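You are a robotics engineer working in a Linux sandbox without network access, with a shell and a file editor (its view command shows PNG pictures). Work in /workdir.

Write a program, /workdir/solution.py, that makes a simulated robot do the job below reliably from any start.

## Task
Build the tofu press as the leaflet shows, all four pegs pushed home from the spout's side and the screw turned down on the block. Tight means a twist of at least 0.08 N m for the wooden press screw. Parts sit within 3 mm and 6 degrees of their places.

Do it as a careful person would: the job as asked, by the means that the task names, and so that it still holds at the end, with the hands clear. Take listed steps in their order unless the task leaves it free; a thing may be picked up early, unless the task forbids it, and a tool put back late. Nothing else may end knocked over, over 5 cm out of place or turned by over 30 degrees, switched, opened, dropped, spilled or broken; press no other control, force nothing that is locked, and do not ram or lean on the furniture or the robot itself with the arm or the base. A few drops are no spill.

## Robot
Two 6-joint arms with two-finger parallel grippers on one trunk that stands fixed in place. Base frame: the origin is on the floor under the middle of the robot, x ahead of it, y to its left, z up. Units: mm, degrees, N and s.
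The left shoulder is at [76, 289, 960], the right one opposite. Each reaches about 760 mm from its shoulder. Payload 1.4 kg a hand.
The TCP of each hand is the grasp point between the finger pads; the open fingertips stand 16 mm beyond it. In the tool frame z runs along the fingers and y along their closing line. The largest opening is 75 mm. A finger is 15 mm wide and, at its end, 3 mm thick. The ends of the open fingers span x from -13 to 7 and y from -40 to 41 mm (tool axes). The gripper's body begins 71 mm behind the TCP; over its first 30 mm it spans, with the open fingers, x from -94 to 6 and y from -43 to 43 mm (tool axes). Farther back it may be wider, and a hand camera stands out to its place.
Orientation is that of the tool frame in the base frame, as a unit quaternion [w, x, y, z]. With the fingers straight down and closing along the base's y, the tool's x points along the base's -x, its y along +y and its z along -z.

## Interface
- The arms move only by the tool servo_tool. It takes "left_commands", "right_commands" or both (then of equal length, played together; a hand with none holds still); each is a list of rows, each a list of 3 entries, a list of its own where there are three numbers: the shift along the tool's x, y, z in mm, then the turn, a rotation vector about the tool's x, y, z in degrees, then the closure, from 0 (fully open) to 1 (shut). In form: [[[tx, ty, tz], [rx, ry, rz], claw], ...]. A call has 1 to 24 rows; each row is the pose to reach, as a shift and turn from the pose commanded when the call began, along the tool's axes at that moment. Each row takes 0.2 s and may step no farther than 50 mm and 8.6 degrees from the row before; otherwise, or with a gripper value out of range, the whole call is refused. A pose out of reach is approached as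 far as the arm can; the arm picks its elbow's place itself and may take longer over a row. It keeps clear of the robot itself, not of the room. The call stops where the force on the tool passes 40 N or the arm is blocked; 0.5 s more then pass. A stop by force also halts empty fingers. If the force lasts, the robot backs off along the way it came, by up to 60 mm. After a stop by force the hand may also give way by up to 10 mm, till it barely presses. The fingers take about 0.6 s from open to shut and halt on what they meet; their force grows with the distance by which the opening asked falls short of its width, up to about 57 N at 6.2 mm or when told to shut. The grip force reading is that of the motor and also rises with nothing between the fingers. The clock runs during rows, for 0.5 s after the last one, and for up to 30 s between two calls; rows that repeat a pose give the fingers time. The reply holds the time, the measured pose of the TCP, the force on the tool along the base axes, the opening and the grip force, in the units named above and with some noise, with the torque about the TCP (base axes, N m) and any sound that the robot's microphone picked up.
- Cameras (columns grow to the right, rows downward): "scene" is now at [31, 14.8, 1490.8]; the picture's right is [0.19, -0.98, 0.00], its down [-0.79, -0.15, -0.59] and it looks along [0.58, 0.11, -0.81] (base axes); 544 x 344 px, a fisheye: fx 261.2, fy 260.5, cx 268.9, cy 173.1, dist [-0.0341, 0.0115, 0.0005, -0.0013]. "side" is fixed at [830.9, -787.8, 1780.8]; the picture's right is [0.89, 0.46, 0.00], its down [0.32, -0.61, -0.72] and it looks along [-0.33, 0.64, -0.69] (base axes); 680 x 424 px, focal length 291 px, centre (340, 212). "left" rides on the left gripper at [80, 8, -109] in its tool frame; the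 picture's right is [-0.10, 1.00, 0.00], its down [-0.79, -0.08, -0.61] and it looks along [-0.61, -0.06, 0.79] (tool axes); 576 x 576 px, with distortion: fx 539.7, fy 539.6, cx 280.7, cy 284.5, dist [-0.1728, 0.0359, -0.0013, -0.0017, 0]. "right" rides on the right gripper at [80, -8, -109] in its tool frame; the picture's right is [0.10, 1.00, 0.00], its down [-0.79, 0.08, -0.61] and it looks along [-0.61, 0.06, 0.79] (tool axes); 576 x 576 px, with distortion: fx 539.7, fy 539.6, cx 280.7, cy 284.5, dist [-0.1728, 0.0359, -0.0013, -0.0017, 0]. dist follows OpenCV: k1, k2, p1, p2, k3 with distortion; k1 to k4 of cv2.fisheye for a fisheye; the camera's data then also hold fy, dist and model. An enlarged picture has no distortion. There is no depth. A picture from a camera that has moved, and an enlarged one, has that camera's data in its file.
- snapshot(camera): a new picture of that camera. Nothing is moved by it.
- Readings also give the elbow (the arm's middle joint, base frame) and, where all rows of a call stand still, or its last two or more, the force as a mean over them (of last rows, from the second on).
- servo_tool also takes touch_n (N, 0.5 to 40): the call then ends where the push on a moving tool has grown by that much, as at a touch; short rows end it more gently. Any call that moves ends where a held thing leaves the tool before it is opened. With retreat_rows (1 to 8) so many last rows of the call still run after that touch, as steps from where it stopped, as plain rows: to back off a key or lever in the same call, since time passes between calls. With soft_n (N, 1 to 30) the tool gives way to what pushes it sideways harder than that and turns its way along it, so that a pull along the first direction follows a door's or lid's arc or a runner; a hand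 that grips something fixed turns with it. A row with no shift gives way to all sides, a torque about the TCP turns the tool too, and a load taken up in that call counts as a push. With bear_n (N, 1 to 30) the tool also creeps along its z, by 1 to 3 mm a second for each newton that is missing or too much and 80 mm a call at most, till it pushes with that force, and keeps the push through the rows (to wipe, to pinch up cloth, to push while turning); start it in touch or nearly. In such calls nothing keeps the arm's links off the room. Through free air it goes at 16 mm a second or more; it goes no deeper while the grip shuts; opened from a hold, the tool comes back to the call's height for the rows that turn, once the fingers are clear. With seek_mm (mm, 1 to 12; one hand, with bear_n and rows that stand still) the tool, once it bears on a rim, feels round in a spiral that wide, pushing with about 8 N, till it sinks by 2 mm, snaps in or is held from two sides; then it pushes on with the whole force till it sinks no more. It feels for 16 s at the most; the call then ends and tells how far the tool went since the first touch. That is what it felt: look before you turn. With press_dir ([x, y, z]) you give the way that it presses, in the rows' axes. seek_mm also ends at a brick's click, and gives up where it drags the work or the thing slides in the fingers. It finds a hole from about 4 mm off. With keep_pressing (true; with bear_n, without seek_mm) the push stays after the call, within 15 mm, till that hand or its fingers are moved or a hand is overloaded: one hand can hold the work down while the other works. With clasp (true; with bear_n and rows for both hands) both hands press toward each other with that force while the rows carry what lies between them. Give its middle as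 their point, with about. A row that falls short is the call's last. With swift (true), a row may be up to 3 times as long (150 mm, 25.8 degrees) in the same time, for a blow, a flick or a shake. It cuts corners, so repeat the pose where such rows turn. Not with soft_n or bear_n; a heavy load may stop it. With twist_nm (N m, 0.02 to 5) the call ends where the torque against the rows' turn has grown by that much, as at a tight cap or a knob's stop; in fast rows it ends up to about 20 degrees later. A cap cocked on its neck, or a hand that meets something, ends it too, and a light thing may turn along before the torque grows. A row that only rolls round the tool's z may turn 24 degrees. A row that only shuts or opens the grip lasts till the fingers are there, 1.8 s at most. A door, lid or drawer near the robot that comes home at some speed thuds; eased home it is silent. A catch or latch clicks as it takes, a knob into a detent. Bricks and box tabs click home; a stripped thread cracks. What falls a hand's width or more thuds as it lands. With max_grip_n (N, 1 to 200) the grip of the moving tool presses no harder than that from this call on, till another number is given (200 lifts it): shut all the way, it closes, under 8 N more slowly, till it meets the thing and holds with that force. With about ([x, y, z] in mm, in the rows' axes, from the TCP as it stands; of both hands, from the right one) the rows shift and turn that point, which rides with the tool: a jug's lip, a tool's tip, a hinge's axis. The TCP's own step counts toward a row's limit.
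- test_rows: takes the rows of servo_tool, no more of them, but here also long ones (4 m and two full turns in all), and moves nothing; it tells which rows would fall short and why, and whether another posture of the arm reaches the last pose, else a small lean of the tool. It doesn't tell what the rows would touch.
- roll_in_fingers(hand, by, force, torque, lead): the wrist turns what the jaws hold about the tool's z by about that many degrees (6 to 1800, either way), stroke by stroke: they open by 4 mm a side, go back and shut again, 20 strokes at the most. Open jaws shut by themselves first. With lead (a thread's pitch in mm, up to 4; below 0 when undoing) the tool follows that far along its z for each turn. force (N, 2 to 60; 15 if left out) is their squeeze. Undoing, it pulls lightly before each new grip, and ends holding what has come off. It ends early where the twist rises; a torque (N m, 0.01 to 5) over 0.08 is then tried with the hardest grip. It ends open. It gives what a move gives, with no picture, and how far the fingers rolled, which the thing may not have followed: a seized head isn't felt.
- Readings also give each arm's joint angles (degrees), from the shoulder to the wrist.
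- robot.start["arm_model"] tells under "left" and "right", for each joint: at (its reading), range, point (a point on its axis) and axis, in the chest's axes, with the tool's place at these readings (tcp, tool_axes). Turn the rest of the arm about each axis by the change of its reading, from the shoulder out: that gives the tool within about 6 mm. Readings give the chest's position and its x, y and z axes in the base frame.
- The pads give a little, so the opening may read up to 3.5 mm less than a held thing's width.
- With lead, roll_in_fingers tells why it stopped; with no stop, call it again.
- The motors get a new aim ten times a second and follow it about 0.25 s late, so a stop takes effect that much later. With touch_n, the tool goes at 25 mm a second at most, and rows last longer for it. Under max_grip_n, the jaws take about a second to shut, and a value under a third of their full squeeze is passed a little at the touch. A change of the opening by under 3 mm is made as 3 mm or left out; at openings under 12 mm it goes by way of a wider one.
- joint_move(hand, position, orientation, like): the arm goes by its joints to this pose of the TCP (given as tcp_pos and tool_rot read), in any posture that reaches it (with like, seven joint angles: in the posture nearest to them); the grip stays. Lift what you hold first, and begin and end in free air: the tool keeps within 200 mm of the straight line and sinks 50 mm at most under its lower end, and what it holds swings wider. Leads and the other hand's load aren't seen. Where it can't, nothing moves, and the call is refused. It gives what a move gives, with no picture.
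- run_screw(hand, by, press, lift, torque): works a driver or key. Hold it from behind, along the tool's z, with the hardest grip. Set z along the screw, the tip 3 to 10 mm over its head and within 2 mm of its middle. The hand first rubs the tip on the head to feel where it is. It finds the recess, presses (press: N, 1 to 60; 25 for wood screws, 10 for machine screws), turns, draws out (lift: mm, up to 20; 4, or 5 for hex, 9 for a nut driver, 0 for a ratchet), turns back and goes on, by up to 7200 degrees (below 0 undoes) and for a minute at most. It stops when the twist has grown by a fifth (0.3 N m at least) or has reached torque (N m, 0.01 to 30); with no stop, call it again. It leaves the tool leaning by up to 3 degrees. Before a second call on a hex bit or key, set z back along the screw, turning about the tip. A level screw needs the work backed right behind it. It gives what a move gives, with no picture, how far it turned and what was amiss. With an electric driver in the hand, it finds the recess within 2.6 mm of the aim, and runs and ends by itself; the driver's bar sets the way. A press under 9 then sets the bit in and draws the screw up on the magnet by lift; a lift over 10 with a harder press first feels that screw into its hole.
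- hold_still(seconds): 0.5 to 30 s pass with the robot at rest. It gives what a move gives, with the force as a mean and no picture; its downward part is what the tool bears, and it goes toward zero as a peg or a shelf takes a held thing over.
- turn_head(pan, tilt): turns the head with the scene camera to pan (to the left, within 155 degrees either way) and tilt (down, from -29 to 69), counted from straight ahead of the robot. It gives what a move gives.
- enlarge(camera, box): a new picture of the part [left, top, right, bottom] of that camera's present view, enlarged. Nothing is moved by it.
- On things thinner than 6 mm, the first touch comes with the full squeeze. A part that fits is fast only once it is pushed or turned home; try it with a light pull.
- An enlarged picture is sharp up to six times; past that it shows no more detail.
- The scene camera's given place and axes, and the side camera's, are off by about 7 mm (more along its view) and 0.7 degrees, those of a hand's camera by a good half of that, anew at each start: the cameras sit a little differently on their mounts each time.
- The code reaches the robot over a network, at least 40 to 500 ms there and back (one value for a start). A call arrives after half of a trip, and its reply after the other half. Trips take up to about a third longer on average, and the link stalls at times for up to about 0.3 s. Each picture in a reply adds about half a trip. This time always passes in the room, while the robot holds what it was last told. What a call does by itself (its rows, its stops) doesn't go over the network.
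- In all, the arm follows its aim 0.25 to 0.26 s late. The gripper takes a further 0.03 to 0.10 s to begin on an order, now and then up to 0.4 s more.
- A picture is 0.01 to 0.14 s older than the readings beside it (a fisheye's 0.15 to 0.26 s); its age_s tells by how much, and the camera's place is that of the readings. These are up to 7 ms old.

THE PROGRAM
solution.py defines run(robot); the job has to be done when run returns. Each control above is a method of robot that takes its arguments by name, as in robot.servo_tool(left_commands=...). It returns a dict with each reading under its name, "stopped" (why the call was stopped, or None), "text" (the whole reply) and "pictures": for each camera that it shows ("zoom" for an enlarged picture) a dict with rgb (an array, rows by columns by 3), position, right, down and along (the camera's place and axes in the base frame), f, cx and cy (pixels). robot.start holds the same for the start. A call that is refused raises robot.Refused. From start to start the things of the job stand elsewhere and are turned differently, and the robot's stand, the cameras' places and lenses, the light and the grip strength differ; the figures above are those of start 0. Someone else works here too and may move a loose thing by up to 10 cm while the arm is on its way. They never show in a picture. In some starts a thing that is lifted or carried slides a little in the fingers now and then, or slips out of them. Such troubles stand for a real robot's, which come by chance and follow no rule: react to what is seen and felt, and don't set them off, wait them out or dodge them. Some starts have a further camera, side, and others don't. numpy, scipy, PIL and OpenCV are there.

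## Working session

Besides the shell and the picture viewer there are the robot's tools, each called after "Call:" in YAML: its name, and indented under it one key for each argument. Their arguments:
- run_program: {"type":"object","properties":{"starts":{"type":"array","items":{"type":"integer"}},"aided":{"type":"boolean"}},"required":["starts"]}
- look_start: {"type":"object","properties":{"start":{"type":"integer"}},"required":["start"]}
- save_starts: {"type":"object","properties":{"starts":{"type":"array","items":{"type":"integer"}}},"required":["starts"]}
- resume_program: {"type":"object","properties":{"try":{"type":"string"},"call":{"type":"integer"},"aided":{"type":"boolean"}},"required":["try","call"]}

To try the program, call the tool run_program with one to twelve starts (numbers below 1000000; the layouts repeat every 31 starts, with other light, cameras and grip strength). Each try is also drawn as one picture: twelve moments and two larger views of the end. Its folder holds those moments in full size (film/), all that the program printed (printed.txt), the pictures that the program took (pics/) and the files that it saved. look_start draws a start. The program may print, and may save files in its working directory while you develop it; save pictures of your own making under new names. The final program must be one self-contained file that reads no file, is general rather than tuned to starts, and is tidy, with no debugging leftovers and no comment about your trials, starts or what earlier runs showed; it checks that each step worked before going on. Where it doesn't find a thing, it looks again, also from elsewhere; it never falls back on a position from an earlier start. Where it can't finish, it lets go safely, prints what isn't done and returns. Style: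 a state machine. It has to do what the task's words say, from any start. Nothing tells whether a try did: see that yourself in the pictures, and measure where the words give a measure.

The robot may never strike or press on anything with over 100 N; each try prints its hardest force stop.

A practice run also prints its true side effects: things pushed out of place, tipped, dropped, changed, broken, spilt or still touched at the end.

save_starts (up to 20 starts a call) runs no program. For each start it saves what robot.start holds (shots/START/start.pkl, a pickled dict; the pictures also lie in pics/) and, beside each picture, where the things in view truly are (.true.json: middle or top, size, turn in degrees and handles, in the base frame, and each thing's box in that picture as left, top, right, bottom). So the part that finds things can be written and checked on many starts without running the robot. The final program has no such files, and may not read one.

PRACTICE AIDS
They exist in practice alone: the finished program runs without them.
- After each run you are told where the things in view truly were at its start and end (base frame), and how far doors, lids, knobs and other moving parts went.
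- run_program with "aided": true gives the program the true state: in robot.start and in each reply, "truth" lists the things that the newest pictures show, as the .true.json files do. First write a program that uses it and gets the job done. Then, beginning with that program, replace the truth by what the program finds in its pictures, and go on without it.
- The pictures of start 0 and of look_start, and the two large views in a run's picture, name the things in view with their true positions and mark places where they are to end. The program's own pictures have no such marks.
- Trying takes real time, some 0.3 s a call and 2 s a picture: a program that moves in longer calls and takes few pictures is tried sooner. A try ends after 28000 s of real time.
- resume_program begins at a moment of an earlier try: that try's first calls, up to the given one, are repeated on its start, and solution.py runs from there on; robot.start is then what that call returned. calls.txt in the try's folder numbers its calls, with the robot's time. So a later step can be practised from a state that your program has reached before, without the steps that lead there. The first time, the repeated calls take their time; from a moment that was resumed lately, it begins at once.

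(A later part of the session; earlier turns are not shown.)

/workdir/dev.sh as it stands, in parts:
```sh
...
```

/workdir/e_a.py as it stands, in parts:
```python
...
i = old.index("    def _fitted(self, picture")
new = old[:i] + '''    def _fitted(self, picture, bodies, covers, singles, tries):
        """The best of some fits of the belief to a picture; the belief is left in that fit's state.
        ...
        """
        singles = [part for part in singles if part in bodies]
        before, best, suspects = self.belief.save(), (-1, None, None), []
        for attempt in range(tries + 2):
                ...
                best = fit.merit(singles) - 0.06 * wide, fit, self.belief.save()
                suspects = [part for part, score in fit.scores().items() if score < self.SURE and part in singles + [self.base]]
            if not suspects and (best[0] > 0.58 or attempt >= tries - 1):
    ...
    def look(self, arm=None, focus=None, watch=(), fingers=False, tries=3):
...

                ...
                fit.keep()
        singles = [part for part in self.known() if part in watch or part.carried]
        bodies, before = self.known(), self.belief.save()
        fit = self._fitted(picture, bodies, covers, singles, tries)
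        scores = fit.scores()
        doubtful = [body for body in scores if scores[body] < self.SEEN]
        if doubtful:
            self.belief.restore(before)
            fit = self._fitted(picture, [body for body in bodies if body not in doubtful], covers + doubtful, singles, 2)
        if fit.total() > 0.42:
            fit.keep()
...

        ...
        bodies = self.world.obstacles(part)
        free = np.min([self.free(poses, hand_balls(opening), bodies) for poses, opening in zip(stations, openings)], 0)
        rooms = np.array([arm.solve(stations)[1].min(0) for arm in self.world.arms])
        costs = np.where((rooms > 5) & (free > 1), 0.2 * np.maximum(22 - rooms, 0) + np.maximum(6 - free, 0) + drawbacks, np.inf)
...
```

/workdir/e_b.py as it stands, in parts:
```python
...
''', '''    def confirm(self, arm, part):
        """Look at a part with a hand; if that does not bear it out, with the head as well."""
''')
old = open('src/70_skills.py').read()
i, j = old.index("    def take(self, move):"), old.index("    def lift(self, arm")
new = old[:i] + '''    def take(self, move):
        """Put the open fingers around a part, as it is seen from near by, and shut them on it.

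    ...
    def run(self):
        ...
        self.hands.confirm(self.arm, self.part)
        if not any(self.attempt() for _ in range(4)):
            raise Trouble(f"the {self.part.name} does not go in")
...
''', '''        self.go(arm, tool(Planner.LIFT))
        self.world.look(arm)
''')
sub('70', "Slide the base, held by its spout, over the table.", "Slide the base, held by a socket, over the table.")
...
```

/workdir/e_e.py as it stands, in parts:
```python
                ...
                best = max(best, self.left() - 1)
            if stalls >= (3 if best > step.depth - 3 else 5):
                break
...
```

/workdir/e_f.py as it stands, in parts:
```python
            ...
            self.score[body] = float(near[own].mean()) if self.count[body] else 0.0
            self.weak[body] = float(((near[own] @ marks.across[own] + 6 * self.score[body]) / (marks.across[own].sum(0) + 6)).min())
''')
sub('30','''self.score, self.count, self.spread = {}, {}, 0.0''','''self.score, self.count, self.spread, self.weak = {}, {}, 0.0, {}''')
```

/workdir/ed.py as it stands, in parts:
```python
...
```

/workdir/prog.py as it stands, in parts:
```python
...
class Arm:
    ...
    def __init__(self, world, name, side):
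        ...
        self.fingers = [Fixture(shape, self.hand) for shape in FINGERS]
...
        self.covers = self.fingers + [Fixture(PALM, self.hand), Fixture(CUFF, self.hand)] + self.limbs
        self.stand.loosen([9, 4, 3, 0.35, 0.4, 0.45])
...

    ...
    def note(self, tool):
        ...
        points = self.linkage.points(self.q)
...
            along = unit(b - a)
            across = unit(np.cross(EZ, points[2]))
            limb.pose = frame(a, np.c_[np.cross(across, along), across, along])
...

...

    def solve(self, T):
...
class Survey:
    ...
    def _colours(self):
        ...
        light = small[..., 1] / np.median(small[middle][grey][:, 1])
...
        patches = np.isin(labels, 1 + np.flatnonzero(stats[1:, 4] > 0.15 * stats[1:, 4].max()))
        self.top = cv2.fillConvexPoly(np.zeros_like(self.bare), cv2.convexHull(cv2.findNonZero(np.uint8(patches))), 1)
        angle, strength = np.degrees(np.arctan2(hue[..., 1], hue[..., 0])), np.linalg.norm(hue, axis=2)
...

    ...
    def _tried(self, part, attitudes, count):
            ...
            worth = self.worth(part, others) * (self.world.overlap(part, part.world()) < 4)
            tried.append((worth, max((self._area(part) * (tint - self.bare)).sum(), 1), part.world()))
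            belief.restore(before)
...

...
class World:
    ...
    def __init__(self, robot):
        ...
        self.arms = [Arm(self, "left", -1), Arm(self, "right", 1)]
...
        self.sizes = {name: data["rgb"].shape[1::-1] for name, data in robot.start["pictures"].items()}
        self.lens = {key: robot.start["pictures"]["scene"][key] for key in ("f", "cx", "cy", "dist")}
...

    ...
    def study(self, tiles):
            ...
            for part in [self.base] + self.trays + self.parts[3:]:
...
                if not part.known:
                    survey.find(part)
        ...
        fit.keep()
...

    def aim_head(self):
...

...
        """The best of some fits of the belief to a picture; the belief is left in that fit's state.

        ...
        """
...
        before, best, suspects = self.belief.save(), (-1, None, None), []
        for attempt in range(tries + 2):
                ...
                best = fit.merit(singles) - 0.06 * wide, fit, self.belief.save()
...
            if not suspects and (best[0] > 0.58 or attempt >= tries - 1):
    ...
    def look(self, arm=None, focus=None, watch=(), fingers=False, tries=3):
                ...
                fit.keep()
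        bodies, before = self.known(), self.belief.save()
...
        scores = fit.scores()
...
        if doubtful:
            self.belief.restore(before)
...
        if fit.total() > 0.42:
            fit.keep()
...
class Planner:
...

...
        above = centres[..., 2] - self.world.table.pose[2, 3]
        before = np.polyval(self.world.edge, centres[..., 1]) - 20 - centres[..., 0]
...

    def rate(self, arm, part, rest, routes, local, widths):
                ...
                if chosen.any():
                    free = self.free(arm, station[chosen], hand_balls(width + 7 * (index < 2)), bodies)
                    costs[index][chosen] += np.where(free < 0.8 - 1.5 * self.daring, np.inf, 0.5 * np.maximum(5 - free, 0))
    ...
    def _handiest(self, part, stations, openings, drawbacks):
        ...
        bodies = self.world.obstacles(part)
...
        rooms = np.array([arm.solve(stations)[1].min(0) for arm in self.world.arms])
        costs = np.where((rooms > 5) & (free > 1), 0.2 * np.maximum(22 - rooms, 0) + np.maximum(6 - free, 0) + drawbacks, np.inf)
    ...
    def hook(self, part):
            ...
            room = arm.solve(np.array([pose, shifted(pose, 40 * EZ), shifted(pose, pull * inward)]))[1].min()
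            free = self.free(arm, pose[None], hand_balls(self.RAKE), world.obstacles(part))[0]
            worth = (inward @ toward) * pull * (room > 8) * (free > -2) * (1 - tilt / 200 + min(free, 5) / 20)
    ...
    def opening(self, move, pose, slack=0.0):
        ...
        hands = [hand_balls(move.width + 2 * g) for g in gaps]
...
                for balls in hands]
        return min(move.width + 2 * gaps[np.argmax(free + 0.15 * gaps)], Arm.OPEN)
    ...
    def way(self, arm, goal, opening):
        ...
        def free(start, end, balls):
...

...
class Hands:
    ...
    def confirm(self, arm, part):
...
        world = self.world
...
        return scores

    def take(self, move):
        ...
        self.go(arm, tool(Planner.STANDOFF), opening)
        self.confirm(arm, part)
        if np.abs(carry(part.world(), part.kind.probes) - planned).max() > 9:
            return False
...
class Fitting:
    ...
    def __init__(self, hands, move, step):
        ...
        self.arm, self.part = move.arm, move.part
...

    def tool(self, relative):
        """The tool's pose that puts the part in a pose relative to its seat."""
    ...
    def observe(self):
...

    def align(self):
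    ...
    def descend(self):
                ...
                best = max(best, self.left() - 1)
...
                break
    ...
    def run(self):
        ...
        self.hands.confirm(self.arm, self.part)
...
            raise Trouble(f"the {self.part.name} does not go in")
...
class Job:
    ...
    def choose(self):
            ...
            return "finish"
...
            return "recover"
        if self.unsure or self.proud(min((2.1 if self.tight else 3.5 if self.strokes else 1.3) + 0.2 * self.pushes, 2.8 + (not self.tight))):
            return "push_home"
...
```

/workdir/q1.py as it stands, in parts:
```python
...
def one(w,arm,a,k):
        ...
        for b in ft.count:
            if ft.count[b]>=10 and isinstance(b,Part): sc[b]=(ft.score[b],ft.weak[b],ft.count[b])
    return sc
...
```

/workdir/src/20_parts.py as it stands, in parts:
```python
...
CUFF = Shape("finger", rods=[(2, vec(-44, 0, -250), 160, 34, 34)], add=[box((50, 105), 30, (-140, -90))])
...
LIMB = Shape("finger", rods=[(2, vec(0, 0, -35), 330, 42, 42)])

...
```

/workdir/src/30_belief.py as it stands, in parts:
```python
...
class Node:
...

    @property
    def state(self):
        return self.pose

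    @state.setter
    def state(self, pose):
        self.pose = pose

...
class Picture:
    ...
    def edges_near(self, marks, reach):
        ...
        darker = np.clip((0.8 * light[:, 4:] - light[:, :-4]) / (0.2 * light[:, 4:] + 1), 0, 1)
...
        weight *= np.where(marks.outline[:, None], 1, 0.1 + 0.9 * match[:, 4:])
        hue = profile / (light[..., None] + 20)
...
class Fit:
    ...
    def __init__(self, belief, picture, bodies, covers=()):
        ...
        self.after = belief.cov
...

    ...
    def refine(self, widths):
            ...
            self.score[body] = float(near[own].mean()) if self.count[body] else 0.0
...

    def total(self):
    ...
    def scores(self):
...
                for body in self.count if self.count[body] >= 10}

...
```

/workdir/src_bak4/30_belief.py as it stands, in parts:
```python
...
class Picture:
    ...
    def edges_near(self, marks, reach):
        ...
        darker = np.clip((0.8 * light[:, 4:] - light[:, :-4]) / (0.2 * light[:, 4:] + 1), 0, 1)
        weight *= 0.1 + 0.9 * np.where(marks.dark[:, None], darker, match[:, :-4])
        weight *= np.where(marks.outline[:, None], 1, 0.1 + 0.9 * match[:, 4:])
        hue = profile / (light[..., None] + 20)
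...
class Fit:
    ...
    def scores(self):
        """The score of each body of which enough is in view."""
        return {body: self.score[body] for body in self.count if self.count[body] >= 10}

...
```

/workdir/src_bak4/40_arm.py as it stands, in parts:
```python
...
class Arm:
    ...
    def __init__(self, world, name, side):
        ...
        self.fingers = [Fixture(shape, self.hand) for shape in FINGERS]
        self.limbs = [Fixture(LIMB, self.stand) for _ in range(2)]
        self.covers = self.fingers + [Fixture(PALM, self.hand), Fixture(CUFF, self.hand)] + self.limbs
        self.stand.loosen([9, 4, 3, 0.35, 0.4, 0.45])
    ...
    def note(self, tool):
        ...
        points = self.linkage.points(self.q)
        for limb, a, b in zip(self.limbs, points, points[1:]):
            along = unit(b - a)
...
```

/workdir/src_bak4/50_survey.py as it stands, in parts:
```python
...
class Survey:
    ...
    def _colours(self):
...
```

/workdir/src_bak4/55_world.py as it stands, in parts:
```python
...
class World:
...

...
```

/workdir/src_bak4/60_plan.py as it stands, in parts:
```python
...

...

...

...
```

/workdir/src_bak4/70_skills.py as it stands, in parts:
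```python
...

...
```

```bash
cd /workdir; grep -c weak src/30_belief.py; cat > e_g.py <<'E'
from ed import sub
# directional score
sub('30','''self.score, self.count, self.spread, self.weak = {}, {}, 0.0, {}''','''self.score, self.count, self.weakest, self.spread = {}, {}, {}, 0.0''')
sub('30','''            self.weak[body] = float(((near[own] @ marks.across[own] + 6 * self.score[body]) / (marks.across[own].sum(0) + 6)).min())
''','''            self.weakest[body] = ((near[own] @ marks.across[own] + 6 * self.score[body]) / (marks.across[own].sum(0) + 6)).min()
''')
sub('30','''        """The score of each body of which enough is in view."""
        return {body: self.score[body] for body in self.count if self.count[body] >= 10}''',
'''        """The score of each body of which enough is in view; for matt wood, that of the edges across its worst axis."""
        return {body: (self.score if body.shape.tint in ("red", "green") else self.weakest)[body]
                for body in self.count if self.count[body] >= 10}''')
sub('30','''        weight *= 0.1 + 0.9 * np.where(marks.dark[:, None], darker, match[:, :-4])
''','''        inside = np.maximum(match[:, :-4], 0.7 * darker * marks.glossy[:, None])
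        weight *= 0.1 + 0.9 * np.where(marks.dark[:, None], darker, inside)
''')
# world
sub('55','''    @property
    def slack(self):''','''    @property
    def least(self):
        """The score from which a picture bears the part out; dark and glossy wood shows its edges poorly."""
        return {"red": 0.26, "green": 0.36}.get(self.shape.tint, 0.4)

    @property
    def slack(self):''')
sub('55','''        self.edge, self.top = vec(0, 0), None
''','''        self.edge, self.top, self.changed = vec(0, 0), None, False
''')
sub('55','''                if part.known and part.parent is self.table and part not in self.trays:
                    part.known = survey.worth(part, [body for body in self.known() if body is not part]) > 0.5 + 0.15 * (part.shape.tint != "red")
''','''                if part.known and part.parent is self.table:
                    worth = survey.worth(part, [body for body in self.known() if body is not part])
                    part.known = worth > {"green": 0.35, "red": 0.5}.get(part.shape.tint, 0.65)
''')
sub('55','''        self.edge, self.top = survey.front(), survey.outline()
''','''        self.edge, self.top, self.changed = survey.front(), survey.outline(), False
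''')
sub('55','''    def _fitted(self, picture, bodies, covers, singles, tries):''','''    def _fitted(self, picture, bodies, covers, watch, tries):''')
sub('55','''        singles = [part for part in singles if part in bodies]
''','''        singles = [part for part in self.known() if part in bodies and (part in watch or part.carried)]
''')
sub('55','''if score < self.SURE and part in singles + [self.base]]''','''if score < self.SURE and part in [*watch, self.base]]''')
sub('55','''        singles = [part for part in self.known() if part in watch or part.carried]
        bodies, before = self.known(), self.belief.save()
        fit = self._fitted(picture, bodies, covers, singles, tries)
        scores = fit.scores()
        doubtful = [body for body in scores if scores[body] < self.SEEN]
        if doubtful:
            self.belief.restore(before)
            fit = self._fitted(picture, [body for body in bodies if body not in doubtful], covers + doubtful, singles, 2)
''','''        bodies, before = self.known(), self.belief.save()
        fit = self._fitted(picture, bodies, covers, watch, tries)
        scores = fit.scores()
        doubtful = [body for body in scores if scores[body] < body.least]
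        self.changed |= any(arm and body in self.parts[2:] and body.parent is self.table and fit.count[body] > 40
                            and scores[body] < 0.6 * body.least for body in doubtful)
        if doubtful:
            self.belief.restore(before)
            fit = self._fitted(picture, [body for body in bodies if body not in doubtful], covers + doubtful, watch, 2)
''')
# survey
sub('50','''        bare = (np.linalg.norm(hue, axis=2) < 0.045) & (light > 0.6) & (light < 1.15)
        _, labels, stats, _ = cv2.connectedComponentsWithStats(cv2.erode(np.uint8(bare), np.ones((3, 3))))
''','''        self.bare = cv2.erode(np.uint8((np.linalg.norm(hue, axis=2) < 0.045) & (light > 0.6) & (light < 1.15)), np.ones((3, 3)))
        _, labels, stats, _ = cv2.connectedComponentsWithStats(self.bare)
''')
sub('50','''np.zeros(bare.shape, np.uint8)''','''np.zeros_like(self.bare)''')
sub('50','''(self._area(part) * tint).sum(), part.world()))''','''max((self._area(part) * (tint - self.bare)).sum(), 1), part.world()))''')
# skills
sub('70','''        """Look at a part with a hand; if that does not bear it out, with the head as well."""
        world = self.world
        if world.look(arm, watch=[part]).get(part, 0) < world.SEEN:
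            if world.look(None, part.middle, watch=[part]).get(part, 0) < world.SEEN:
                raise Trouble(f"the {part.name} is not where it was expected")
''','''        """Look at a part with a hand; if that does not bear it out, or the base where it shows, with the head as well."""
        world = self.world
        scores = {world.base: 1, part: 0, **world.look(arm, watch=[part])}
        for body in {part: None, world.base: None}:
            if scores[body] < body.least and world.look(None, body.middle, watch=[body]).get(body, 0) < body.least:
                raise Trouble(f"the {body.name} is not where it was expected")
        return scores
''')
sub('70','''        self.world.look(arm)
''','''        self.confirm(arm, part)
''')
sub('70','''        self.signs = move.signs

''','''        self.signs, self.upset = move.signs, False

''')
sub('70','''        self.hands.confirm(self.arm, self.part)
        self.world.look(None, carry(self.arm.pose, self.tips().mean(0)), watch=[self.part])
''','''        """Look from two sides, and note whether a part that is to take this one has been upset."""
        scores = self.hands.confirm(self.arm, self.part)
        self.upset = any(scores.get(self.world.holder(host), 1) < 0.25 for host, _ in self.step.hosts)
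        self.world.look(None, carry(self.arm.pose, self.tips().mean(0)))
''')
sub('70','''            if stalls >= (3 if best > step.depth - 3 else 5):''','''            if stalls >= (3 if self.upset or best > step.depth - 3 else 5):''')
sub('70','''        if not any(self.attempt() for _ in range(4)):''','''        if not any(self.attempt() for _ in range(4) if not self.upset):''')
sub('80','''        if self.unsure or self.proud(min(''','''        if world.changed:
            return "recover"
        if self.unsure or self.proud(min(''')
# wrist motors
sub('20','''LIMB = Shape(''','''WRIST = Shape("finger", add=[box((-104, 30), 36, 36)])
WRIST_BALLS = np.array([(-80, 13 * s, 13 * t, 26) for s in BOTH for t in BOTH] + [(-50, 0, 0, 40), (0, 0, -74, 42)], float)
LIMB = Shape(''')
sub('40','''        self.limbs = [Fixture(LIMB, self.stand) for _ in range(2)]
''','''        self.limbs = [Fixture(shape, self.stand) for shape in (LIMB, LIMB, WRIST)]
''')
sub('40','''            limb.pose = frame(a, np.c_[np.cross(across, along), across, along])
''','''            limb.pose = frame(a, np.c_[np.cross(across, along), across, along])
        self.limbs[2].pose = inverse(self.stand.pose) @ self.wrist(self.pose)

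    def wrist(self, T):
        """Frames of the link that carries the wrist's motors, for tool poses."""
        centre = T[..., :3, 3] - T[..., :3, :3] @ Linkage.TCP
        across = unit(np.cross(EZ, centre - self.stand.pose[:3, 3]))
        axis = unit(np.cross(across, T[..., :3, 2]))
        return frames(centre, np.stack([axis, across, np.cross(axis, across)], -1))
''')
sub('40','''        for limb, a, b in zip(self.limbs, points, points[1:]):''','''        for limb, a, b in zip(self.limbs, points, points[1:3]):''')
sub('60','''    def free(self, poses, balls, bodies, enough=8.0):
        """Distance of balls that ride with each of some poses from the bodies and the table."""
        centres = balls[:, :3] @ poses[:, :3, :3].transpose(0, 2, 1) + poses[:, None, :3, 3]
        above = centres[..., 2] - self.world.table.pose[2, 3]
        before = np.polyval(self.world.edge, centres[..., 1]) - 20 - centres[..., 0]
        table = np.where(before > 0, np.hypot(before, np.maximum(above, 0)), above) - balls[:, 3]
        return np.minimum(table.min(1), self.world.clearance(centres, balls[:, 3], bodies, enough))
''','''    def free(self, arm, poses, balls, bodies, enough=8.0):
        """For some tool poses, the distance of the wrist and of balls that ride with the tool from the bodies and the table."""
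        centres = np.hstack([spheres[:, :3] @ T[:, :3, :3].transpose(0, 2, 1) + T[:, None, :3, 3]
                             for T, spheres in ((poses, balls), (arm.wrist(poses), WRIST_BALLS))])
        radii = np.append(balls[:, 3], WRIST_BALLS[:, 3])
        above = centres[..., 2] - self.world.table.pose[2, 3]
        before = np.polyval(self.world.edge, centres[..., 1]) - 20 - centres[..., 0]
        table = np.where(before > 0, np.hypot(before, np.maximum(above, 0)), above) - radii
        return np.minimum(table.min(1), self.world.clearance(centres, radii, bodies, enough))
''')
sub('60','''self.free(station[chosen], ''','''self.free(arm, station[chosen], ''')
sub('60','''        free = np.min([self.free(poses, hand_balls(opening), bodies) for poses, opening in zip(stations, openings)], 0)
''','''        free = np.min([[self.free(arm, poses, hand_balls(opening), bodies) for poses, opening in zip(stations, openings)]
                       for arm in self.world.arms], 1)
''')
sub('60','''self.free(pose[None], hand_balls(self.RAKE)''','''self.free(arm, pose[None], hand_balls(self.RAKE)''')
sub('60','''        free = [self.free(stations, balls - np.outer(balls[:, 2] < 8, (0, 0, 0, slack)), bodies, 12).min() for balls in hands]''',
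'''        free = [self.free(move.arm, stations, balls - np.outer(balls[:, 2] < 8, (0, 0, 0, slack)), bodies, 12).min()
                for balls in hands]''')
sub('60','''return self.free(arm.forward(np.array([start] + arm.spaced(start, [end], 18, 7))), balls, bodies, self.ROOM + 2)''',
'''return self.free(arm, arm.forward(np.array([start] + arm.spaced(start, [end], 18, 7))), balls, bodies, self.ROOM + 2)''')
E
python e_g.py && ./dev.sh '' && grep -n "SEEN\|SURE" src/[0-9]*.py; cat ft.sh; sed -n 1,60p fake.py
```

```text
2
src/55_world.py:41:    SEEN, SURE = 0.36, 0.52
src/55_world.py:212:                suspects = [part for part, score in fit.scores().items() if score < self.SURE and part in [*watch, self.base]]
src/55_world.py:253:            score = max((view[part] for view in views if part in view), default=self.SURE)
src/55_world.py:254:            if score < 0.7 * self.SEEN or score > self.SEEN and self.astray(part):
src/55_world.py:255:                self.loose(part, score > self.SEEN)
src/55_world.py:266:            self.loose(part, score > self.SURE)
src/80_machine.py:107:        self.world.suppose(part, self.step, self.world.SEEN + 0.08)
src/80_machine.py:173:            world.suppose(lost, self.step, world.SURE)
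#!/bin/bash
./build.sh; export OMP_NUM_THREADS=1; timeout -s INT 500 python -u fake.py 1 3 6 7 8 9 > o1.txt 2>&1 & timeout -s INT 500 python -u fake.py 10 11 13 15 16 4 >o2.txt 2>&1; wait
cat o1.txt o2.txt | awk '/cost +[0-5]\./ && !/(upright|peg|board).*ASIDE/ {next} /RAKE right upright|Not done: screw not tight/ {next} {print}' | cut -c1-150
# kinematic stand-in: the belief is the truth; checks the logic and the planner
import sys,time,pickle
from prog import *
import prog
np.set_printoptions(precision=1,suppress=True,linewidth=170)
class Fake:
    class Refused(Exception): pass
    def __init__(s,start):
        s.start=start; s.r=dict(start); s.t=0; s.T={}; s.worst=(99,'')
        for n in ('left','right'):
            w,x,y,z=start[n+'_tool_rot']; s.T[n]=frame(start[n+'_tcp_pos'],Rotation.from_quat([x,y,z,w]).as_matrix())
    def servo_tool(s,**kw):
        for a in s.job.world.arms:
            n=a.name; rows=kw.get(n+'_commands')
            if not rows: continue
            assert len(rows)<=24
            P=[np.eye(4)]+[frame(r[0],turn(r[1])) for r in rows]
            for A,B in zip(P,P[1:]):
                d,r=gap(A,B); assert length(d)<50 and length(r)<8.6,(d,r)
            s.t+=0.2*len(rows)+0.8
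            s.T[n]=s.T[n]@P[-1]; c=rows[-1][2]
            s.r[n+'_gripper_width']=75*(1-c) if c<1 or s.job.state in('push_home','wind') else s.job.move.width-1
            s.r[n+'_tcp_pos']=s.T[n][:3,3]; x,y,z,w=Rotation.from_matrix(s.T[n][:3,:3]).as_quat(); s.r[n+'_tool_rot']=[w,x,y,z]
        return dict(s.r,stopped=None,text='')
def make(st):
    start,saved,known,edge,top,leaf=pickle.load(open('worlds/%d.pkl'%st,'rb'))
    for c in start['pictures'].values(): c['rgb']=np.zeros((344,544,3),np.uint8)
    f=Fake(start); job=Job(f); f.job=job; w=job.world
    w.belief.restore(saved); w.edge,w.top=edge,top; w.leaflet=Fixture(leaflet_room(np.mean([t.pose[0,3] for t in w.trays])+178-w.base.pose[0,3]),w.table,leaf)
    w.base.pose[2,3]=3
    for p,k in zip(w.parts,known): p.known=k
    for a in w.arms: a.read(start); a.friction[:]=0; a.FRICTION=a.FRICTION*0; a.STIFFNESS=a.STIFFNESS*1e3
    return job
def look(s,*a,**k):
    s.robot.looks=getattr(s.robot,'looks',0)+1
    return {p:0.9 for p in s.parts}
World.look=look; World.survey=World.aim_head=lambda s:None
_way=Planner.way
def way(s,arm,goal,opening):
    c=_way(s,arm,goal,opening); balls=hand_balls(arm.width if arm.held else opening)
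    if arm.held: balls=np.vstack([balls,np.c_[carry(arm.held.pose,arm.held.kind.balls[:,:3]),arm.held.kind.balls[:,3]]])
    fr=s.free(arm.forward(np.array(arm.spaced(c[0],c[1:],8,3))),balls,s.world.obstacles(arm.held),24)
    if fr.min()<4: print('      way close',s.world.robot.job.state,arm.held and arm.held.name,fr.min().round(1),fr.argmin(),len(fr),len(c))
    return c
Planner.way=way
def describe(job):
    m=job.move
    if job.state=='rake': return 'RAKE %s %s at %s pull %s'%(m[0].name,m[1].name,m[1].middle,m[3])
    T=m.part.world()@m.start@m.grip; E=(job.world.seat(job.step)@m.end if job.step else m.end)@m.grip
    return '%-10s %-5s cost %4.1f w%2d from %s z%s room %2d to %s z%s room %2d %s'%(m.part.name,m.arm.name,m.cost,m.width,T[:3,3].round(),T[:3,2],m.arm.solve(T)[1],E[:3,3].round(),E[:3,2],m.arm.solve(E)[1],'short %d'%m.short if job.step in STEPS else 'ASIDE' if job.step is None else 'HOLDER')
if __name__=='__main__':
  for st in map(int,sys.argv[1:]):
    job=make(st); print('=== start',st); t0=time.time(); job.MOST_TROUBLES=2
    while job.state:
        if job.state=='inspect' and was=='tighten': job.tight=True
        was=job.state; t=time.time(); job.advance()
        if was=='tighten' and job.strokes==2: print('stroke',job.move.arm.name,job.move.width,job.move.end,(job.move.part.world()@job.move.start@job.move.grip)[:3,2],'%.1fs'%(time.time()-t))
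        if was=='choose' and job.state in('fetch','rake'): print('%4.1fs'%(time.time()-t),describe(job))
    print('cpu %.0f sim %.0f looks %d'%(time.time()-t0,job.world.robot.t,job.world.robot.looks))
```

```bash
cd /workdir; python - <<'E'
from ed import sub
sub('70','for body in {part: None, world.base: None}:','for body in dict.fromkeys([part, world.base]):')
sub('x_dev','''    return u.load()
''','''    o = u.load(); w = o[0] if isinstance(o, tuple) else getattr(o, 'world', o); w.__dict__.setdefault('changed', False)
    for a in w.arms:
        if len(a.limbs) < 3: a.limbs.append(Fixture(WRIST, a.stand, inverse(a.stand.pose) @ a.wrist(a.pose))); a.covers.append(a.limbs[-1])
    return o
''')
sub('x_dev','''                if f.count[b] >= 10: sc[b] = f.score[b]''','''                if f.count[b] >= 10: sc[b] = f.scores()[b]''')
sub('x_dev','''':' if v.get(b, 1) > 0.36 else''','''':' if v.get(b, 1) > getattr(b, 'least', 0) else''')
E
sed -i 's/fr=s.free(arm.forward/fr=s.free(arm,arm.forward/' fake.py
./dev.sh ''; sed -i 's/ft.weak\[b\]/ft.weakest[b]/' q1.py; export OMP_NUM_THREADS=1; (timeout 400 python q1.py q1a.pkl 33 47 & timeout 400 python q1.py q1b.pkl 48 44 ; wait) 2>&1 | tail; python q2.py | head -18
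```

```text
6362 Counter({'runs/017_start44': 2071, 'runs/017_start33': 1784, 'runs/017_start48': 1732, 'runs/017_start47': 775})
hand watched rest red=0       111 mean [ 7 59 65 77 82 87 92 93 94] weak [ 2 51 57 69 76 82 91 93 94]
hand watched seated            37 mean [67 67 69 83 87 90 94 95 95] weak [53 54 59 74 83 86 90 94 95]
hand held                     228 mean [43 47 53 66 75 84 92 97 97] weak [28 31 37 60 70 79 90 96 97]
head held                      74 mean [33 33 37 48 58 77 87 92 93] weak [22 27 33 43 56 71 82 90 90]
moved, refound                 26 mean [56 58 63 81 85 89 91 93 93] weak [50 51 53 66 77 82 88 89 89]
moved, wrong                  196 mean [ 0  1  7 30 46 58 78 88 91] weak [ 0  0  4 11 21 38 65 80 86]
hand other rest n>=10          83 mean [19 27 59 73 80 87 94 97 97] weak [13 18 54 68 76 83 94 96 97]
hand other rest n>=30         222 mean [56 63 70 88 92 94 96 97 98] weak [42 53 64 80 85 90 95 96 96]
hand other rest n>=60         119 mean [56 58 63 81 88 92 94 96 97] weak [27 47 52 75 82 86 90 95 96]
hand watched rest red=1        67 mean [35 35 38 53 60 73 97 98 99] weak [31 32 34 48 57 68 96 98 98]
hand watched seated           207 mean [36 44 46 55 61 66 72 77 88] weak [24 37 43 51 57 62 68 76 86]
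hand held                      90 mean [42 49 51 60 66 75 85 92 92] weak [34 37 46 51 58 71 80 89 89]
head held                      20 mean [52 53 56 66 76 78 85 85 85] weak [47 48 52 61 69 75 79 81 82]
moved, refound                 25 mean [39 41 47 57 58 78 97 98 98] weak [32 35 45 51 55 68 96 98 98]
moved, wrong                  109 mean [ 0  0  0  3 11 22 60 74 92] weak [ 0  0  0  1  7 18 53 69 90]
hand other rest n>=10         102 mean [14 17 33 52 65 77 83 89 90] weak [10 14 28 43 59 70 82 85 86]
hand other rest n>=30         100 mean [26 29 35 47 62 69 78 81 82] weak [20 26 30 44 57 64 72 77 78]
```

```bash
cd /workdir; export OMP_NUM_THREADS=1; V=1 timeout 570 python sv2.py | sed 's/|| l.*| r/|| r/' | cut -c1-200
```

```text
1 9s l 0.64; r 0.69 || r 0.44/33@479,-366 0.42/33@479,-366 0.38/33@479,-363 0.20/28@433,-367
10 9s l 0.63; r 0.68; block 0.54 [ 0. -1.  2.] || r 0.51/32@474,-360 0.51/32@471,-360 0.51/32@471,-362 0.26/28@428,-363
11 9s l 0.65; r 0.79; screw 0.52 [1. 4. 2.] || r 0.45/33@470,-402 0.45/33@470,-404 0.45/33@470,-402 0.16/30@430,-402
13 11s l 0.66; r 0.74 || r 0.49/32@549,-342 0.49/32@549,-344 0.49/32@549,-344 0.30/26@497,-344
15 10s l 0.62; r 0.66 || r 0.43/29@552,-291 0.43/29@551,-293 0.43/29@551,-293 0.23/21@496,-293
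16 9s l 0.63; r 0.68; screw 0.53 [4. 2. 2.] || r 0.46/35@470,-369 0.46/35@470,-369 0.46/35@470,-371 0.23/30@428,-372
3 9s l 0.68; r 0.71 || r 0.49/46@510,-297 0.48/46@511,-298 0.48/46@511,-300 0.30/41@460,-298
4 9s l 0.65; r 0.69 || r 0.50/45@514,-313 0.50/44@513,-313 0.48/44@520,-313 0.31/29@520,-258
6 11s l 0.63; r 0.74 || r 0.37/43@434,-456 0.37/44@434,-455 0.36/43@438,-457 0.31/34@433,-396
7 10s l 0.69; r 0.64; beam 0.78 [10. -5.  2.]; peg 0.76 [-10.  -5.   1.]; peg 0.69 [-11.  -6.   1.] || r 0.49/35@483,-313 0.49/35@482,-315 0.33/26@427,-312 0.32/26@427,-314
8 8s l 0.70; r 0.67 || r 0.53/34@518,-263 0.52/34@518,-265 0.30/29@475,-264 0.27/23@407,-260
9 9s l 0.64; r 0.82 || r 0.49/34@527,-362 0.48/34@527,-364 0.48/34@527,-364 0.22/25@475,-367
32 9s l 0.69; r 0.80 || r 0.43/34@477,-368 0.42/34@474,-368 0.42/34@477,-370 0.26/28@430,-373
33 9s l 0.65; r 0.79 || r 0.49/33@468,-405 0.45/33@468,-405 0.41/33@468,-408 0.16/30@432,-408
35 9s l 0.69; r 0.73 || r 0.54/46@517,-320 0.53/46@517,-322 0.27/40@473,-320 0.22/30@526,-271
36 8s l 0.65; r 0.79 || r 0.43/34@473,-429 0.43/34@473,-429 0.42/34@469,-431 0.22/26@418,-433
37 14s l 0.69; r 0.77 || r 0.37/46@434,-469 0.33/46@433,-473 0.33/46@433,-475 0.23/35@433,-416
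38 12s l 0.67; r 0.73 || r 0.47/32@473,-314 0.44/32@473,-317 0.31/24@419,-313 0.26/24@423,-316
39 10s l 0.40; r 0.48 || r 0.33/35@513,-286 0.33/35@513,-284 0.17/14@557,-289 0.17/30@467,-282 | l 0.40/47@522,366 0.40/47@522,366 0.40/48@522,366 0.14/38@468,365
40 10s l 0.67; r 0.83 || r 0.45/34@527,-375 0.45/33@527,-375 0.45/34@527,-377 0.23/24@476,-379
41 13s l 0.74; r 0.73; block 0.59 [1. 0. 2.] || r 0.42/33@481,-351 0.42/33@481,-349 0.42/33@482,-349 0.31/28@438,-352
43 9s l 0.72; r 0.71 || r 0.47/34@472,-315 0.47/34@472,-317 0.46/34@472,-320 0.27/29@426,-315
45 15s l 0.66; r 0.70 || r 0.40/32@474,-351 0.39/32@474,-351 0.38/32@474,-348 0.25/25@429,-353
34 28s l 0.70; r 0.61; end board 0.59 [-5. -3.  1.]; end board 0.51 [-5. -2.  1.] || r 0.45/45@505,-318 0.45/45@505,-317 0.43/45@505,-315 0.26/42@469,-314
42 26s l 0.74; r 0.78; end board 0.58 [-8. -4.  2.]; end board 0.49 [4. 3. 2.]; screw 0.57 [-4. -4.  2.] || r 0.38/33@461,-410 0.38/33@461,-412 0.37/32@461,-414 0.15/30@425,-414
44 21s l 0.68; r 0.74 || r 0.46/33@529,-358 0.45/33@529,-357 0.40/33@529,-354 0.26/25@478,-357
46 18s l 0.64; r 0.72 || r 0.52/34@537,-319 0.52/34@537,-319 0.52/34@537,-321 0.29/24@485,-318
47 19s l 0.66; r 0.69; screw 0.55 [-2. -1.  1.] || r 0.49/34@474,-380 0.41/33@474,-376 0.40/33@474,-376 0.23/29@431,-380
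48 26s l 0.67; r 0.73; end board 0.59 [-2.  1.  1.] || r 0.48/32@523,-366 0.47/32@523,-364 0.23/22@466,-362 0.22/22@466,-364
49 17s l 0.63; r 0.78 || r 0.40/34@476,-491 0.40/34@476,-493 0.31/35@477,-490 0.27/20@479,-434
50 17s l 0.67; r 0.73 || r 0.48/34@487,-359 0.42/34@486,-356 0.27/26@435,-357 0.26/26@435,-358
```

```bash
cd /workdir; ls runs/017_start42/pics | head -20; ls runs/017_start42/pics | wc -l; cat > g4.py <<'E'
from rp import *
import lg,sv2,sys,glob
d='runs/017_start42'; r=Rep(d)
for raw in (0,1):
    w=loads(open(d+'/ck/s0008.pkl','rb').read(),r)
    tiles=[lg.pic(r.L[n][2]['pictures']['zoom']) for n in (5,6,7,8)]
    if raw:
        fs=sorted(glob.glob(d+'/pics/*zoom*.png'))[:4]; print(fs)
        for t,f in zip(tiles,fs): im=cv2.imread(f)[:,:,::-1].copy(); print(np.abs(im*1.-t['rgb']).mean()); t['rgb']=im
    sv2.NOTE.clear(); w.study(tiles); print(sv2.NOTE,[t.pose[:2,3] for t in w.trays])
E
OMP_NUM_THREADS=1 python g4.py
```

```text
000_left.json
000_left.png
000_right.json
000_right.png
000_scene.json
000_scene.png
000_side.json
000_side.png
005_scene.json
005_scene.png
006_zoom.json
006_zoom.png
007_zoom.json
007_zoom.png
008_zoom.json
008_zoom.png
009_zoom.json
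009_zoom.png
012_zoom.json
012_zoom.png
466
['l 0.50/55@494,221 0.50/55@498,221 0.50/55@498,218 0.26/44@443,219', 'r 0.38/33@461,-410 0.38/33@461,-412 0.37/32@461,-414 0.15/30@425,-414'] [array([496.2, 221.6]), array([ 462.6, -410.6])]
['runs/017_start42/pics/006_zoom.png', 'runs/017_start42/pics/007_zoom.png', 'runs/017_start42/pics/008_zoom.png', 'runs/017_start42/pics/009_zoom.png']
0.9658755046136102
0.9590598417675894
0.9581429768598616
0.9456019770040369
['l 0.51/55@497,221 0.51/55@497,221 0.50/55@497,218 0.26/44@442,219', 'r 0.37/26@466,-358 0.34/33@466,-415 0.34/33@466,-413 0.15/30@431,-417'] [array([497. , 217.8]), array([ 466.2, -413.6])]
```

```bash
cd /workdir; python - <<'E'
from ed import sub
sub('50','(tint - self.bare)','(tint - 2.5 * self.bare)')
sub('50','''each with its worth and with how much of the part's tint it accounts for."""''','''each with its worth and with how much of the part's tint, less bare table, it covers."""''')
E
./dev.sh ''; export OMP_NUM_THREADS=1; python g4.py | tail -1; cat > g5.py <<'E'
from rp import *
import time
job=job_at('runs/017_start42',599) if 0 else loads(open('runs/017_start42/ck/j0599_choose.pkl','rb').read(),Rep('runs/017_start42'))
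w=job.world; print(w.base.middle,[(p.name,p.middle) for p in w.parts if p.name=='screw'])
for k in range(3):
    t=time.time()
    try: s=job.choose(); m=job.move; T=m.part.world()@m.start@m.grip; print(s,m.arm.name,m.cost,m.width,T[:3,3],T[:3,2],T[:3,0],job.step,time.time()-t)
    except Trouble as e: print(e); [setattr(p,'known',True) for p in w.parts]
E
python g5.py
```

```text
['l 0.51/55@497,221 0.51/55@497,221 0.50/55@497,218 0.26/32@442,219', 'r 0.37/16@466,-358 0.34/29@466,-415 0.34/30@466,-413 0.15/26@431,-417'] [array([497. , 217.8]), array([ 466.2, -413.6])]
[459.7 -72.  772.3] [('screw', array([297.8, 113.3, 749.5]))]
fetch right 6.70791391494866 57 [280.  122.4 760.7] [-0.2  0.1 -1. ] [-0.9  0.4  0.2] None 4.400404214859009
fetch right 6.70791391494866 57 [280.  122.4 760.7] [-0.2  0.1 -1. ] [-0.9  0.4  0.2] None 4.585564374923706
fetch right 6.959469614220852 57 [280.  122.4 760.7] [-0.2  0.1 -1. ] [-0.9  0.4  0.2] None 4.8015289306640625
```

```bash
cd /workdir; cat > g6.py <<'E'
from rp import *
import glob,sys
for run in sys.argv[1:]:
    d='runs/017_start'+run; r=Rep(d)
    for f in sorted(glob.glob(d+'/ck/j*_choose.pkl')):
        job=loads(open(f,'rb').read(),r)
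        if job.world.holder(STEPS[-2]): break
    w=job.world; sc=[p for p in w.parts if p.name=='screw'][0]; B=w.base.world(); rng=np.random.default_rng(0); bad=[]; n=0; costs=[]
    print(run,B[:3,3],np.polyval(w.edge,0))
    sweep=Fixture(Shape("honey", add=[box((-170, 85), 155, (0, 60))]),w.base)
    while n<60:
        p=carry(B,vec(rng.uniform(-260,-60),rng.uniform(-260,260),0)); R=turn(rng.uniform(0,360)*EZ)@sc.kind.attitudes[0]
        if p[0]<np.polyval(w.edge,p[1])+15: continue
        w.lay(sc,sc.kind.resting(R,p),1,1)
        if w.clearance(carry(sc.world(),sc.kind.balls[:,:3])[None],sc.kind.balls[:,3],[sweep])[0]<8 or w.clearance(carry(sc.world(),sc.kind.balls[:,:3])[None],sc.kind.balls[:,3],w.trays)[0]<-1: continue
        n+=1; c=job.planner.starts(sc).costs.min(); costs.append(c)
        if np.isinf(c): bad.append((carry(inverse(B),sc.middle)[:2].round(),int(heading(R[:,2]))))
    print(len(bad),bad,np.sort(costs)[::6])
E
OMP_NUM_THREADS=1 timeout 500 python g6.py 42 33 46
```

```text
42 [471.2 -71.7 742.8] 291.3802420592784
5 [(array([-148., -254.]), 76), (array([-117.,  250.]), 26), (array([-145., -203.]), -86), (array([ -97., -190.]), -165), (array([-106.,  256.]), 11)] [0.6 0.6 0.6 0.6 0.7 0.7 1.  1.1 1.5 2. ]
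33 [467.8 -88.8 740.7] 288.14456343924866
8 [(array([-110., -215.]), -26), (array([-140., -245.]), -57), (array([-169.,  257.]), -121), (array([-100., -230.]), 174), (array([-120., -252.]), -94), (array([-129., -230.]), -76), (array([-115., -237.]), -121), (array([-115., -218.]), -149)] [0.  0.8 0.8 0.8 0.8 0.8 0.8 1.2 1.5 inf]
46 [467.7 -24.1 743.6] 341.75634190073885
9 [(array([ -62., -214.]), 9), (array([ -99., -228.]), -121), (array([ -65., -199.]), -50), (array([ -60., -217.]), 43), (array([ -98., -222.]), 120), (array([-95., 223.]), 25), (array([ -65., -227.]), 46), (array([ -60., -217.]), 9), (array([ -61., -199.]), -18)] [0.  0.  0.  0.6 0.9 0.9 0.9 1.4 1.8 inf]
```

```bash
cd /workdir; cat > g7.py <<'E'
from rp import *
import glob,sys
d='runs/017_start33'; r=Rep(d)
for f in sorted(glob.glob(d+'/ck/j*_choose.pkl')):
    job=loads(open(f,'rb').read(),r)
    if job.world.holder(STEPS[-2]): break
w=job.world; sc=[p for p in w.parts if p.name=='screw'][0]; B=w.base.world()
print([t.pose[:3,3] for t in w.trays], w.table.pose[2,3])
for x,y,h in ((-110,-215,-26),(-140,-245,-57),(-120,-252,-94),(-129,-230,-76)):
    R=sc.kind.attitudes[0]; R=turn((h-heading(R[:,2]))*EZ)@R
    w.lay(sc,sc.kind.resting(R,carry(B,vec(x,y,0))),1,1); print(sc.middle)
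    G,W,_=sc.kind.grips; P=(sc.world()@sc.kind.turns[:,None]@G).reshape(-1,4,4); W=np.tile(W,2)
    for a in w.arms:
        q,room=a.solve(P); ok=(room>6.5)&(P[:,2,2]<-0.1)&(W==57)
        if ok.any():
            print(' ',a.name,ok.sum(),{getattr(b,'name','leaf'):job.planner.free(a,P[ok],hand_balls(64),[b]).max().round(1) for b in w.obstacles(sc) if job.planner.free(a,P[ok],hand_balls(64),[b]).min()<job.planner.free(a,P[ok],hand_balls(64),[]).min()-.1},job.planner.free(a,P[ok],hand_balls(64),[]).max(),job.planner.free(a,P[ok],hand_balls(64),w.obstacles(sc)).max())
        else: print(' ',a.name,'none',room.max())
E
OMP_NUM_THREADS=1 timeout 500 python g7.py
```

```text
[array([489.9, 226.1,   0.1]), array([ 467.7, -406.5,    0.3])] 737.9046948868096
[ 354.6 -302.1  753.9]
  left 12 {} -5.762240831424293 -5.762240831424293
  right 60 {} 8.0 0.4167895524966023
[ 324.1 -331.7  753.9]
  left 18 {} -21.124404380441224 -21.124404380441224
  right 114 {} 8.0 0.4772075373327378
[ 344.  -339.   753.9]
  left 8 {} -50.692966898576856 -50.692966898576856
  right 148 {} 8.0 0.6340800522829841
[ 335.3 -316.8  753.9]
  left 18 {} -23.978184725461688 -23.978184725461688
  right 138 {} 8.0 0.45755732901495305
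```

```bash
cd /workdir; sed -i 's/ if job.planner.free(a,P\[ok\],hand_balls(64),\[b\]).min()<.*()-.1}/ if job.planner.free(a,P[ok],hand_balls(64),[b]).max()<7.9}/' g7.py; OMP_NUM_THREADS=1 timeout 500 python g7.py; python - <<'E'
from prog import *
k=KIND['screw']; G,W,C=k.grips
for g,w,c in zip(G,W,C):
    if w==57 and abs(g[0,2])>.95: print(g[:3,3].round(1),g[:3,2].round(2),g[:3,0].round(2),c)
E
```

```text
[array([489.9, 226.1,   0.1]), array([ 467.7, -406.5,    0.3])] 737.9046948868096
[ 354.6 -302.1  753.9]
  left 12 {'left tray': np.float64(-5.8), 'right tray': np.float64(-5.8), 'base': np.float64(-5.8), 'beam': np.float64(-5.8), 'grate': np.float64(-5.8), 'upright': np.float64(-5.8), 'lid': np.float64(-5.8), 'long board': np.float64(-5.8), 'end board': np.float64(-5.8), 'block': np.float64(-5.8), 'peg': np.float64(-5.8), 'leaf': np.float64(-5.8)} -5.762240831424293 -5.762240831424293
  right 60 {'right tray': np.float64(0.4)} 8.0 0.4167895524966023
[ 324.1 -331.7  753.9]
  left 18 {'left tray': np.float64(-21.1), 'right tray': np.float64(-21.1), 'base': np.float64(-21.1), 'beam': np.float64(-21.1), 'grate': np.float64(-21.1), 'upright': np.float64(-21.1), 'lid': np.float64(-21.1), 'long board': np.float64(-21.1), 'end board': np.float64(-21.1), 'block': np.float64(-21.1), 'peg': np.float64(-21.1), 'leaf': np.float64(-21.1)} -21.124404380441224 -21.124404380441224
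  right 114 {'right tray': np.float64(0.5)} 8.0 0.4772075373327378
[ 344.  -339.   753.9]
  left 8 {'left tray': np.float64(-50.7), 'right tray': np.float64(-50.7), 'base': np.float64(-50.7), 'beam': np.float64(-50.7), 'grate': np.float64(-50.7), 'upright': np.float64(-50.7), 'lid': np.float64(-50.7), 'long board': np.float64(-50.7), 'end board': np.float64(-50.7), 'block': np.float64(-50.7), 'peg': np.float64(-50.7), 'leaf': np.float64(-50.7)} -50.692966898576856 -50.692966898576856
  right 148 {'right tray': np.float64(0.6)} 8.0 0.6340800522829841
[ 335.3 -316.8  753.9]
  left 18 {'left tray': np.float64(-24.0), 'right tray': np.float64(-24.0), 'base': np.float64(-24.0), 'beam': np.float64(-24.0), 'grate': np.float64(-24.0), 'upright': np.float64(-24.0), 'lid': np.float64(-24.0), 'long board': np.float64(-24.0), 'end board': np.float64(-24.0), 'block': np.float64(-24.0), 'peg': np.float64(-24.0), 'leaf': np.float64(-24.0)} -23.978184725461688 -23.978184725461688
  right 138 {'right tray': np.float64(0.5)} 8.0 0.45755732901495305
[ 0.  0. 54.] [0.98 0.   0.17] [-0.17  0.    0.98] 0.32999999999999996
[-5.9  0.  53. ] [0.98 0.   0.17] [-0.17  0.    0.98] 1.0499999999999998
[-10.8   0.   52.1] [0.98 0.   0.17] [-0.17  0.    0.98] 1.65
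[ 0.  0. 54.] [1. 0. 0.] [-0.  0.  1.] 0.32999999999999996
[-6.  0. 54.] [1. 0. 0.] [-0.  0.  1.] 1.0499999999999998
[-11.   0.  54.] [1. 0. 0.] [-0.  0.  1.] 1.65
[ 0.  0. 54.] [ 0.98  0.   -0.17] [ 0.17 -0.    0.98] 0.32999999999999996
[-5.9  0.  55. ] [ 0.98  0.   -0.17] [ 0.17 -0.    0.98] 1.0499999999999998
[-10.8   0.   55.9] [ 0.98  0.   -0.17] [ 0.17 -0.    0.98] 1.65
[ 0.  0. 54.] [-0.98  0.   -0.17] [ 0.17  0.   -0.98] 0.32999999999999996
[ 5.9  0.  55. ] [-0.98  0.   -0.17] [ 0.17  0.   -0.98] 1.0499999999999998
[10.8  0.  55.9] [-0.98  0.   -0.17] [ 0.17  0.   -0.98] 1.65
[ 0.  0. 54.] [-1.  0. -0.] [ 0.  0. -1.] 0.32999999999999996
[ 6.  0. 54.] [-1.  0. -0.] [ 0.  0. -1.] 1.0499999999999998
[11.  0. 54.] [-1.  0. -0.] [ 0.  0. -1.] 1.65
[ 0.  0. 54.] [-0.98  0.    0.17] [-0.17  0.   -0.98] 0.32999999999999996
[ 5.9  0.  53. ] [-0.98  0.    0.17] [-0.17  0.   -0.98] 1.0499999999999998
[10.8  0.  52.1] [-0.98  0.    0.17] [-0.17  0.   -0.98] 1.65
[ 0.  0. 54.] [0.98 0.   0.17] [ 0.17  0.   -0.98] 0.32999999999999996
[-5.9  0.  53. ] [0.98 0.   0.17] [ 0.17  0.   -0.98] 1.0499999999999998
[-10.8   0.   52.1] [0.98 0.   0.17] [ 0.17  0.   -0.98] 1.65
[ 0.  0. 54.] [1. 0. 0.] [ 0.  0. -1.] 0.32999999999999996
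[-6.  0. 54.] [1. 0. 0.] [ 0.  0. -1.] 1.0499999999999998
[-11.   0.  54.] [1. 0. 0.] [ 0.  0. -1.] 1.65
[ 0.  0. 54.] [ 0.98  0.   -0.17] [-0.17  0.   -0.98] 0.32999999999999996
[-5.9  0.  55. ] [ 0.98  0.   -0.17] [-0.17  0.   -0.98] 1.0499999999999998
[-10.8   0.   55.9] [ 0.98  0.   -0.17] [-0.17  0.   -0.98] 1.65
[ 0.  0. 54.] [-0.98  0.   -0.17] [-0.17  0.    0.98] 0.32999999999999996
[ 5.9  0.  55. ] [-0.98  0.   -0.17] [-0.17  0.    0.98] 1.0499999999999998
[10.8  0.  55.9] [-0.98  0.   -0.17] [-0.17  0.    0.98] 1.65
[ 0.  0. 54.] [-1.  0. -0.] [-0.  0.  1.] 0.32999999999999996
[ 6.  0. 54.] [-1.  0. -0.] [-0.  0.  1.] 1.0499999999999998
[11.  0. 54.] [-1.  0. -0.] [-0.  0.  1.] 1.65
[ 0.  0. 54.] [-0.98  0.    0.17] [ 0.17 -0.    0.98] 0.32999999999999996
[ 5.9  0.  53. ] [-0.98  0.    0.17] [ 0.17 -0.    0.98] 1.0499999999999998
[10.8  0.  52.1] [-0.98  0.    0.17] [ 0.17 -0.    0.98] 1.65
```

```bash
cd /workdir; cat >> g7.py <<'E'
a=w.arms[1]; q,room=a.solve(P); ok=(room>6.5)&(P[:,2,2]<-0.1)&(W==57); P=P[ok]
fr=job.planner.free(a,P,hand_balls(64),[w.trays[1]]); T=P[fr.argmax()]; print(T, sc.world())
hb=hand_balls(64); c=carry(T,hb[:,:3]); dd=w.trays[1].shape.distance(carry(inverse(w.trays[1].world()),c))-hb[:,3]; print(hb[dd.argmin()],c[dd.argmin()],dd.min(), w.trays[1].world())
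E
OMP_NUM_THREADS=1 timeout 500 python g7.py | tail -14
```

```text
[ 335.3 -316.8  753.9]
  left 18 {'left tray': np.float64(-24.0), 'right tray': np.float64(-24.0), 'base': np.float64(-24.0), 'beam': np.float64(-24.0), 'grate': np.float64(-24.0), 'upright': np.float64(-24.0), 'lid': np.float64(-24.0), 'long board': np.float64(-24.0), 'end board': np.float64(-24.0), 'block': np.float64(-24.0), 'peg': np.float64(-24.0), 'leaf': np.float64(-24.0)} -23.978184725461688 -23.978184725461688
  right 138 {'right tray': np.float64(0.5)} 8.0 0.45755732901495305
[[   0.2   -1.     0.   340.7]
 [  -1.    -0.2    0.  -338.2]
 [  -0.     0.    -1.   764.9]
 [   0.     0.     0.     1. ]] [[  -0.    -1.     0.2  327.6]
 [   0.    -0.2   -1.  -285.8]
 [   1.     0.    -0.   753.9]
 [   0.     0.     0.     1. ]]
[-4.7 33.4 14.7  1.4] [ 307.1 -341.7  750.2] 0.45755732901495305 [[   1.     0.     0.   467.7]
 [  -0.     1.    -0.  -406.5]
 [  -0.     0.     1.   738.2]
 [   0.     0.     0.     1. ]]
```

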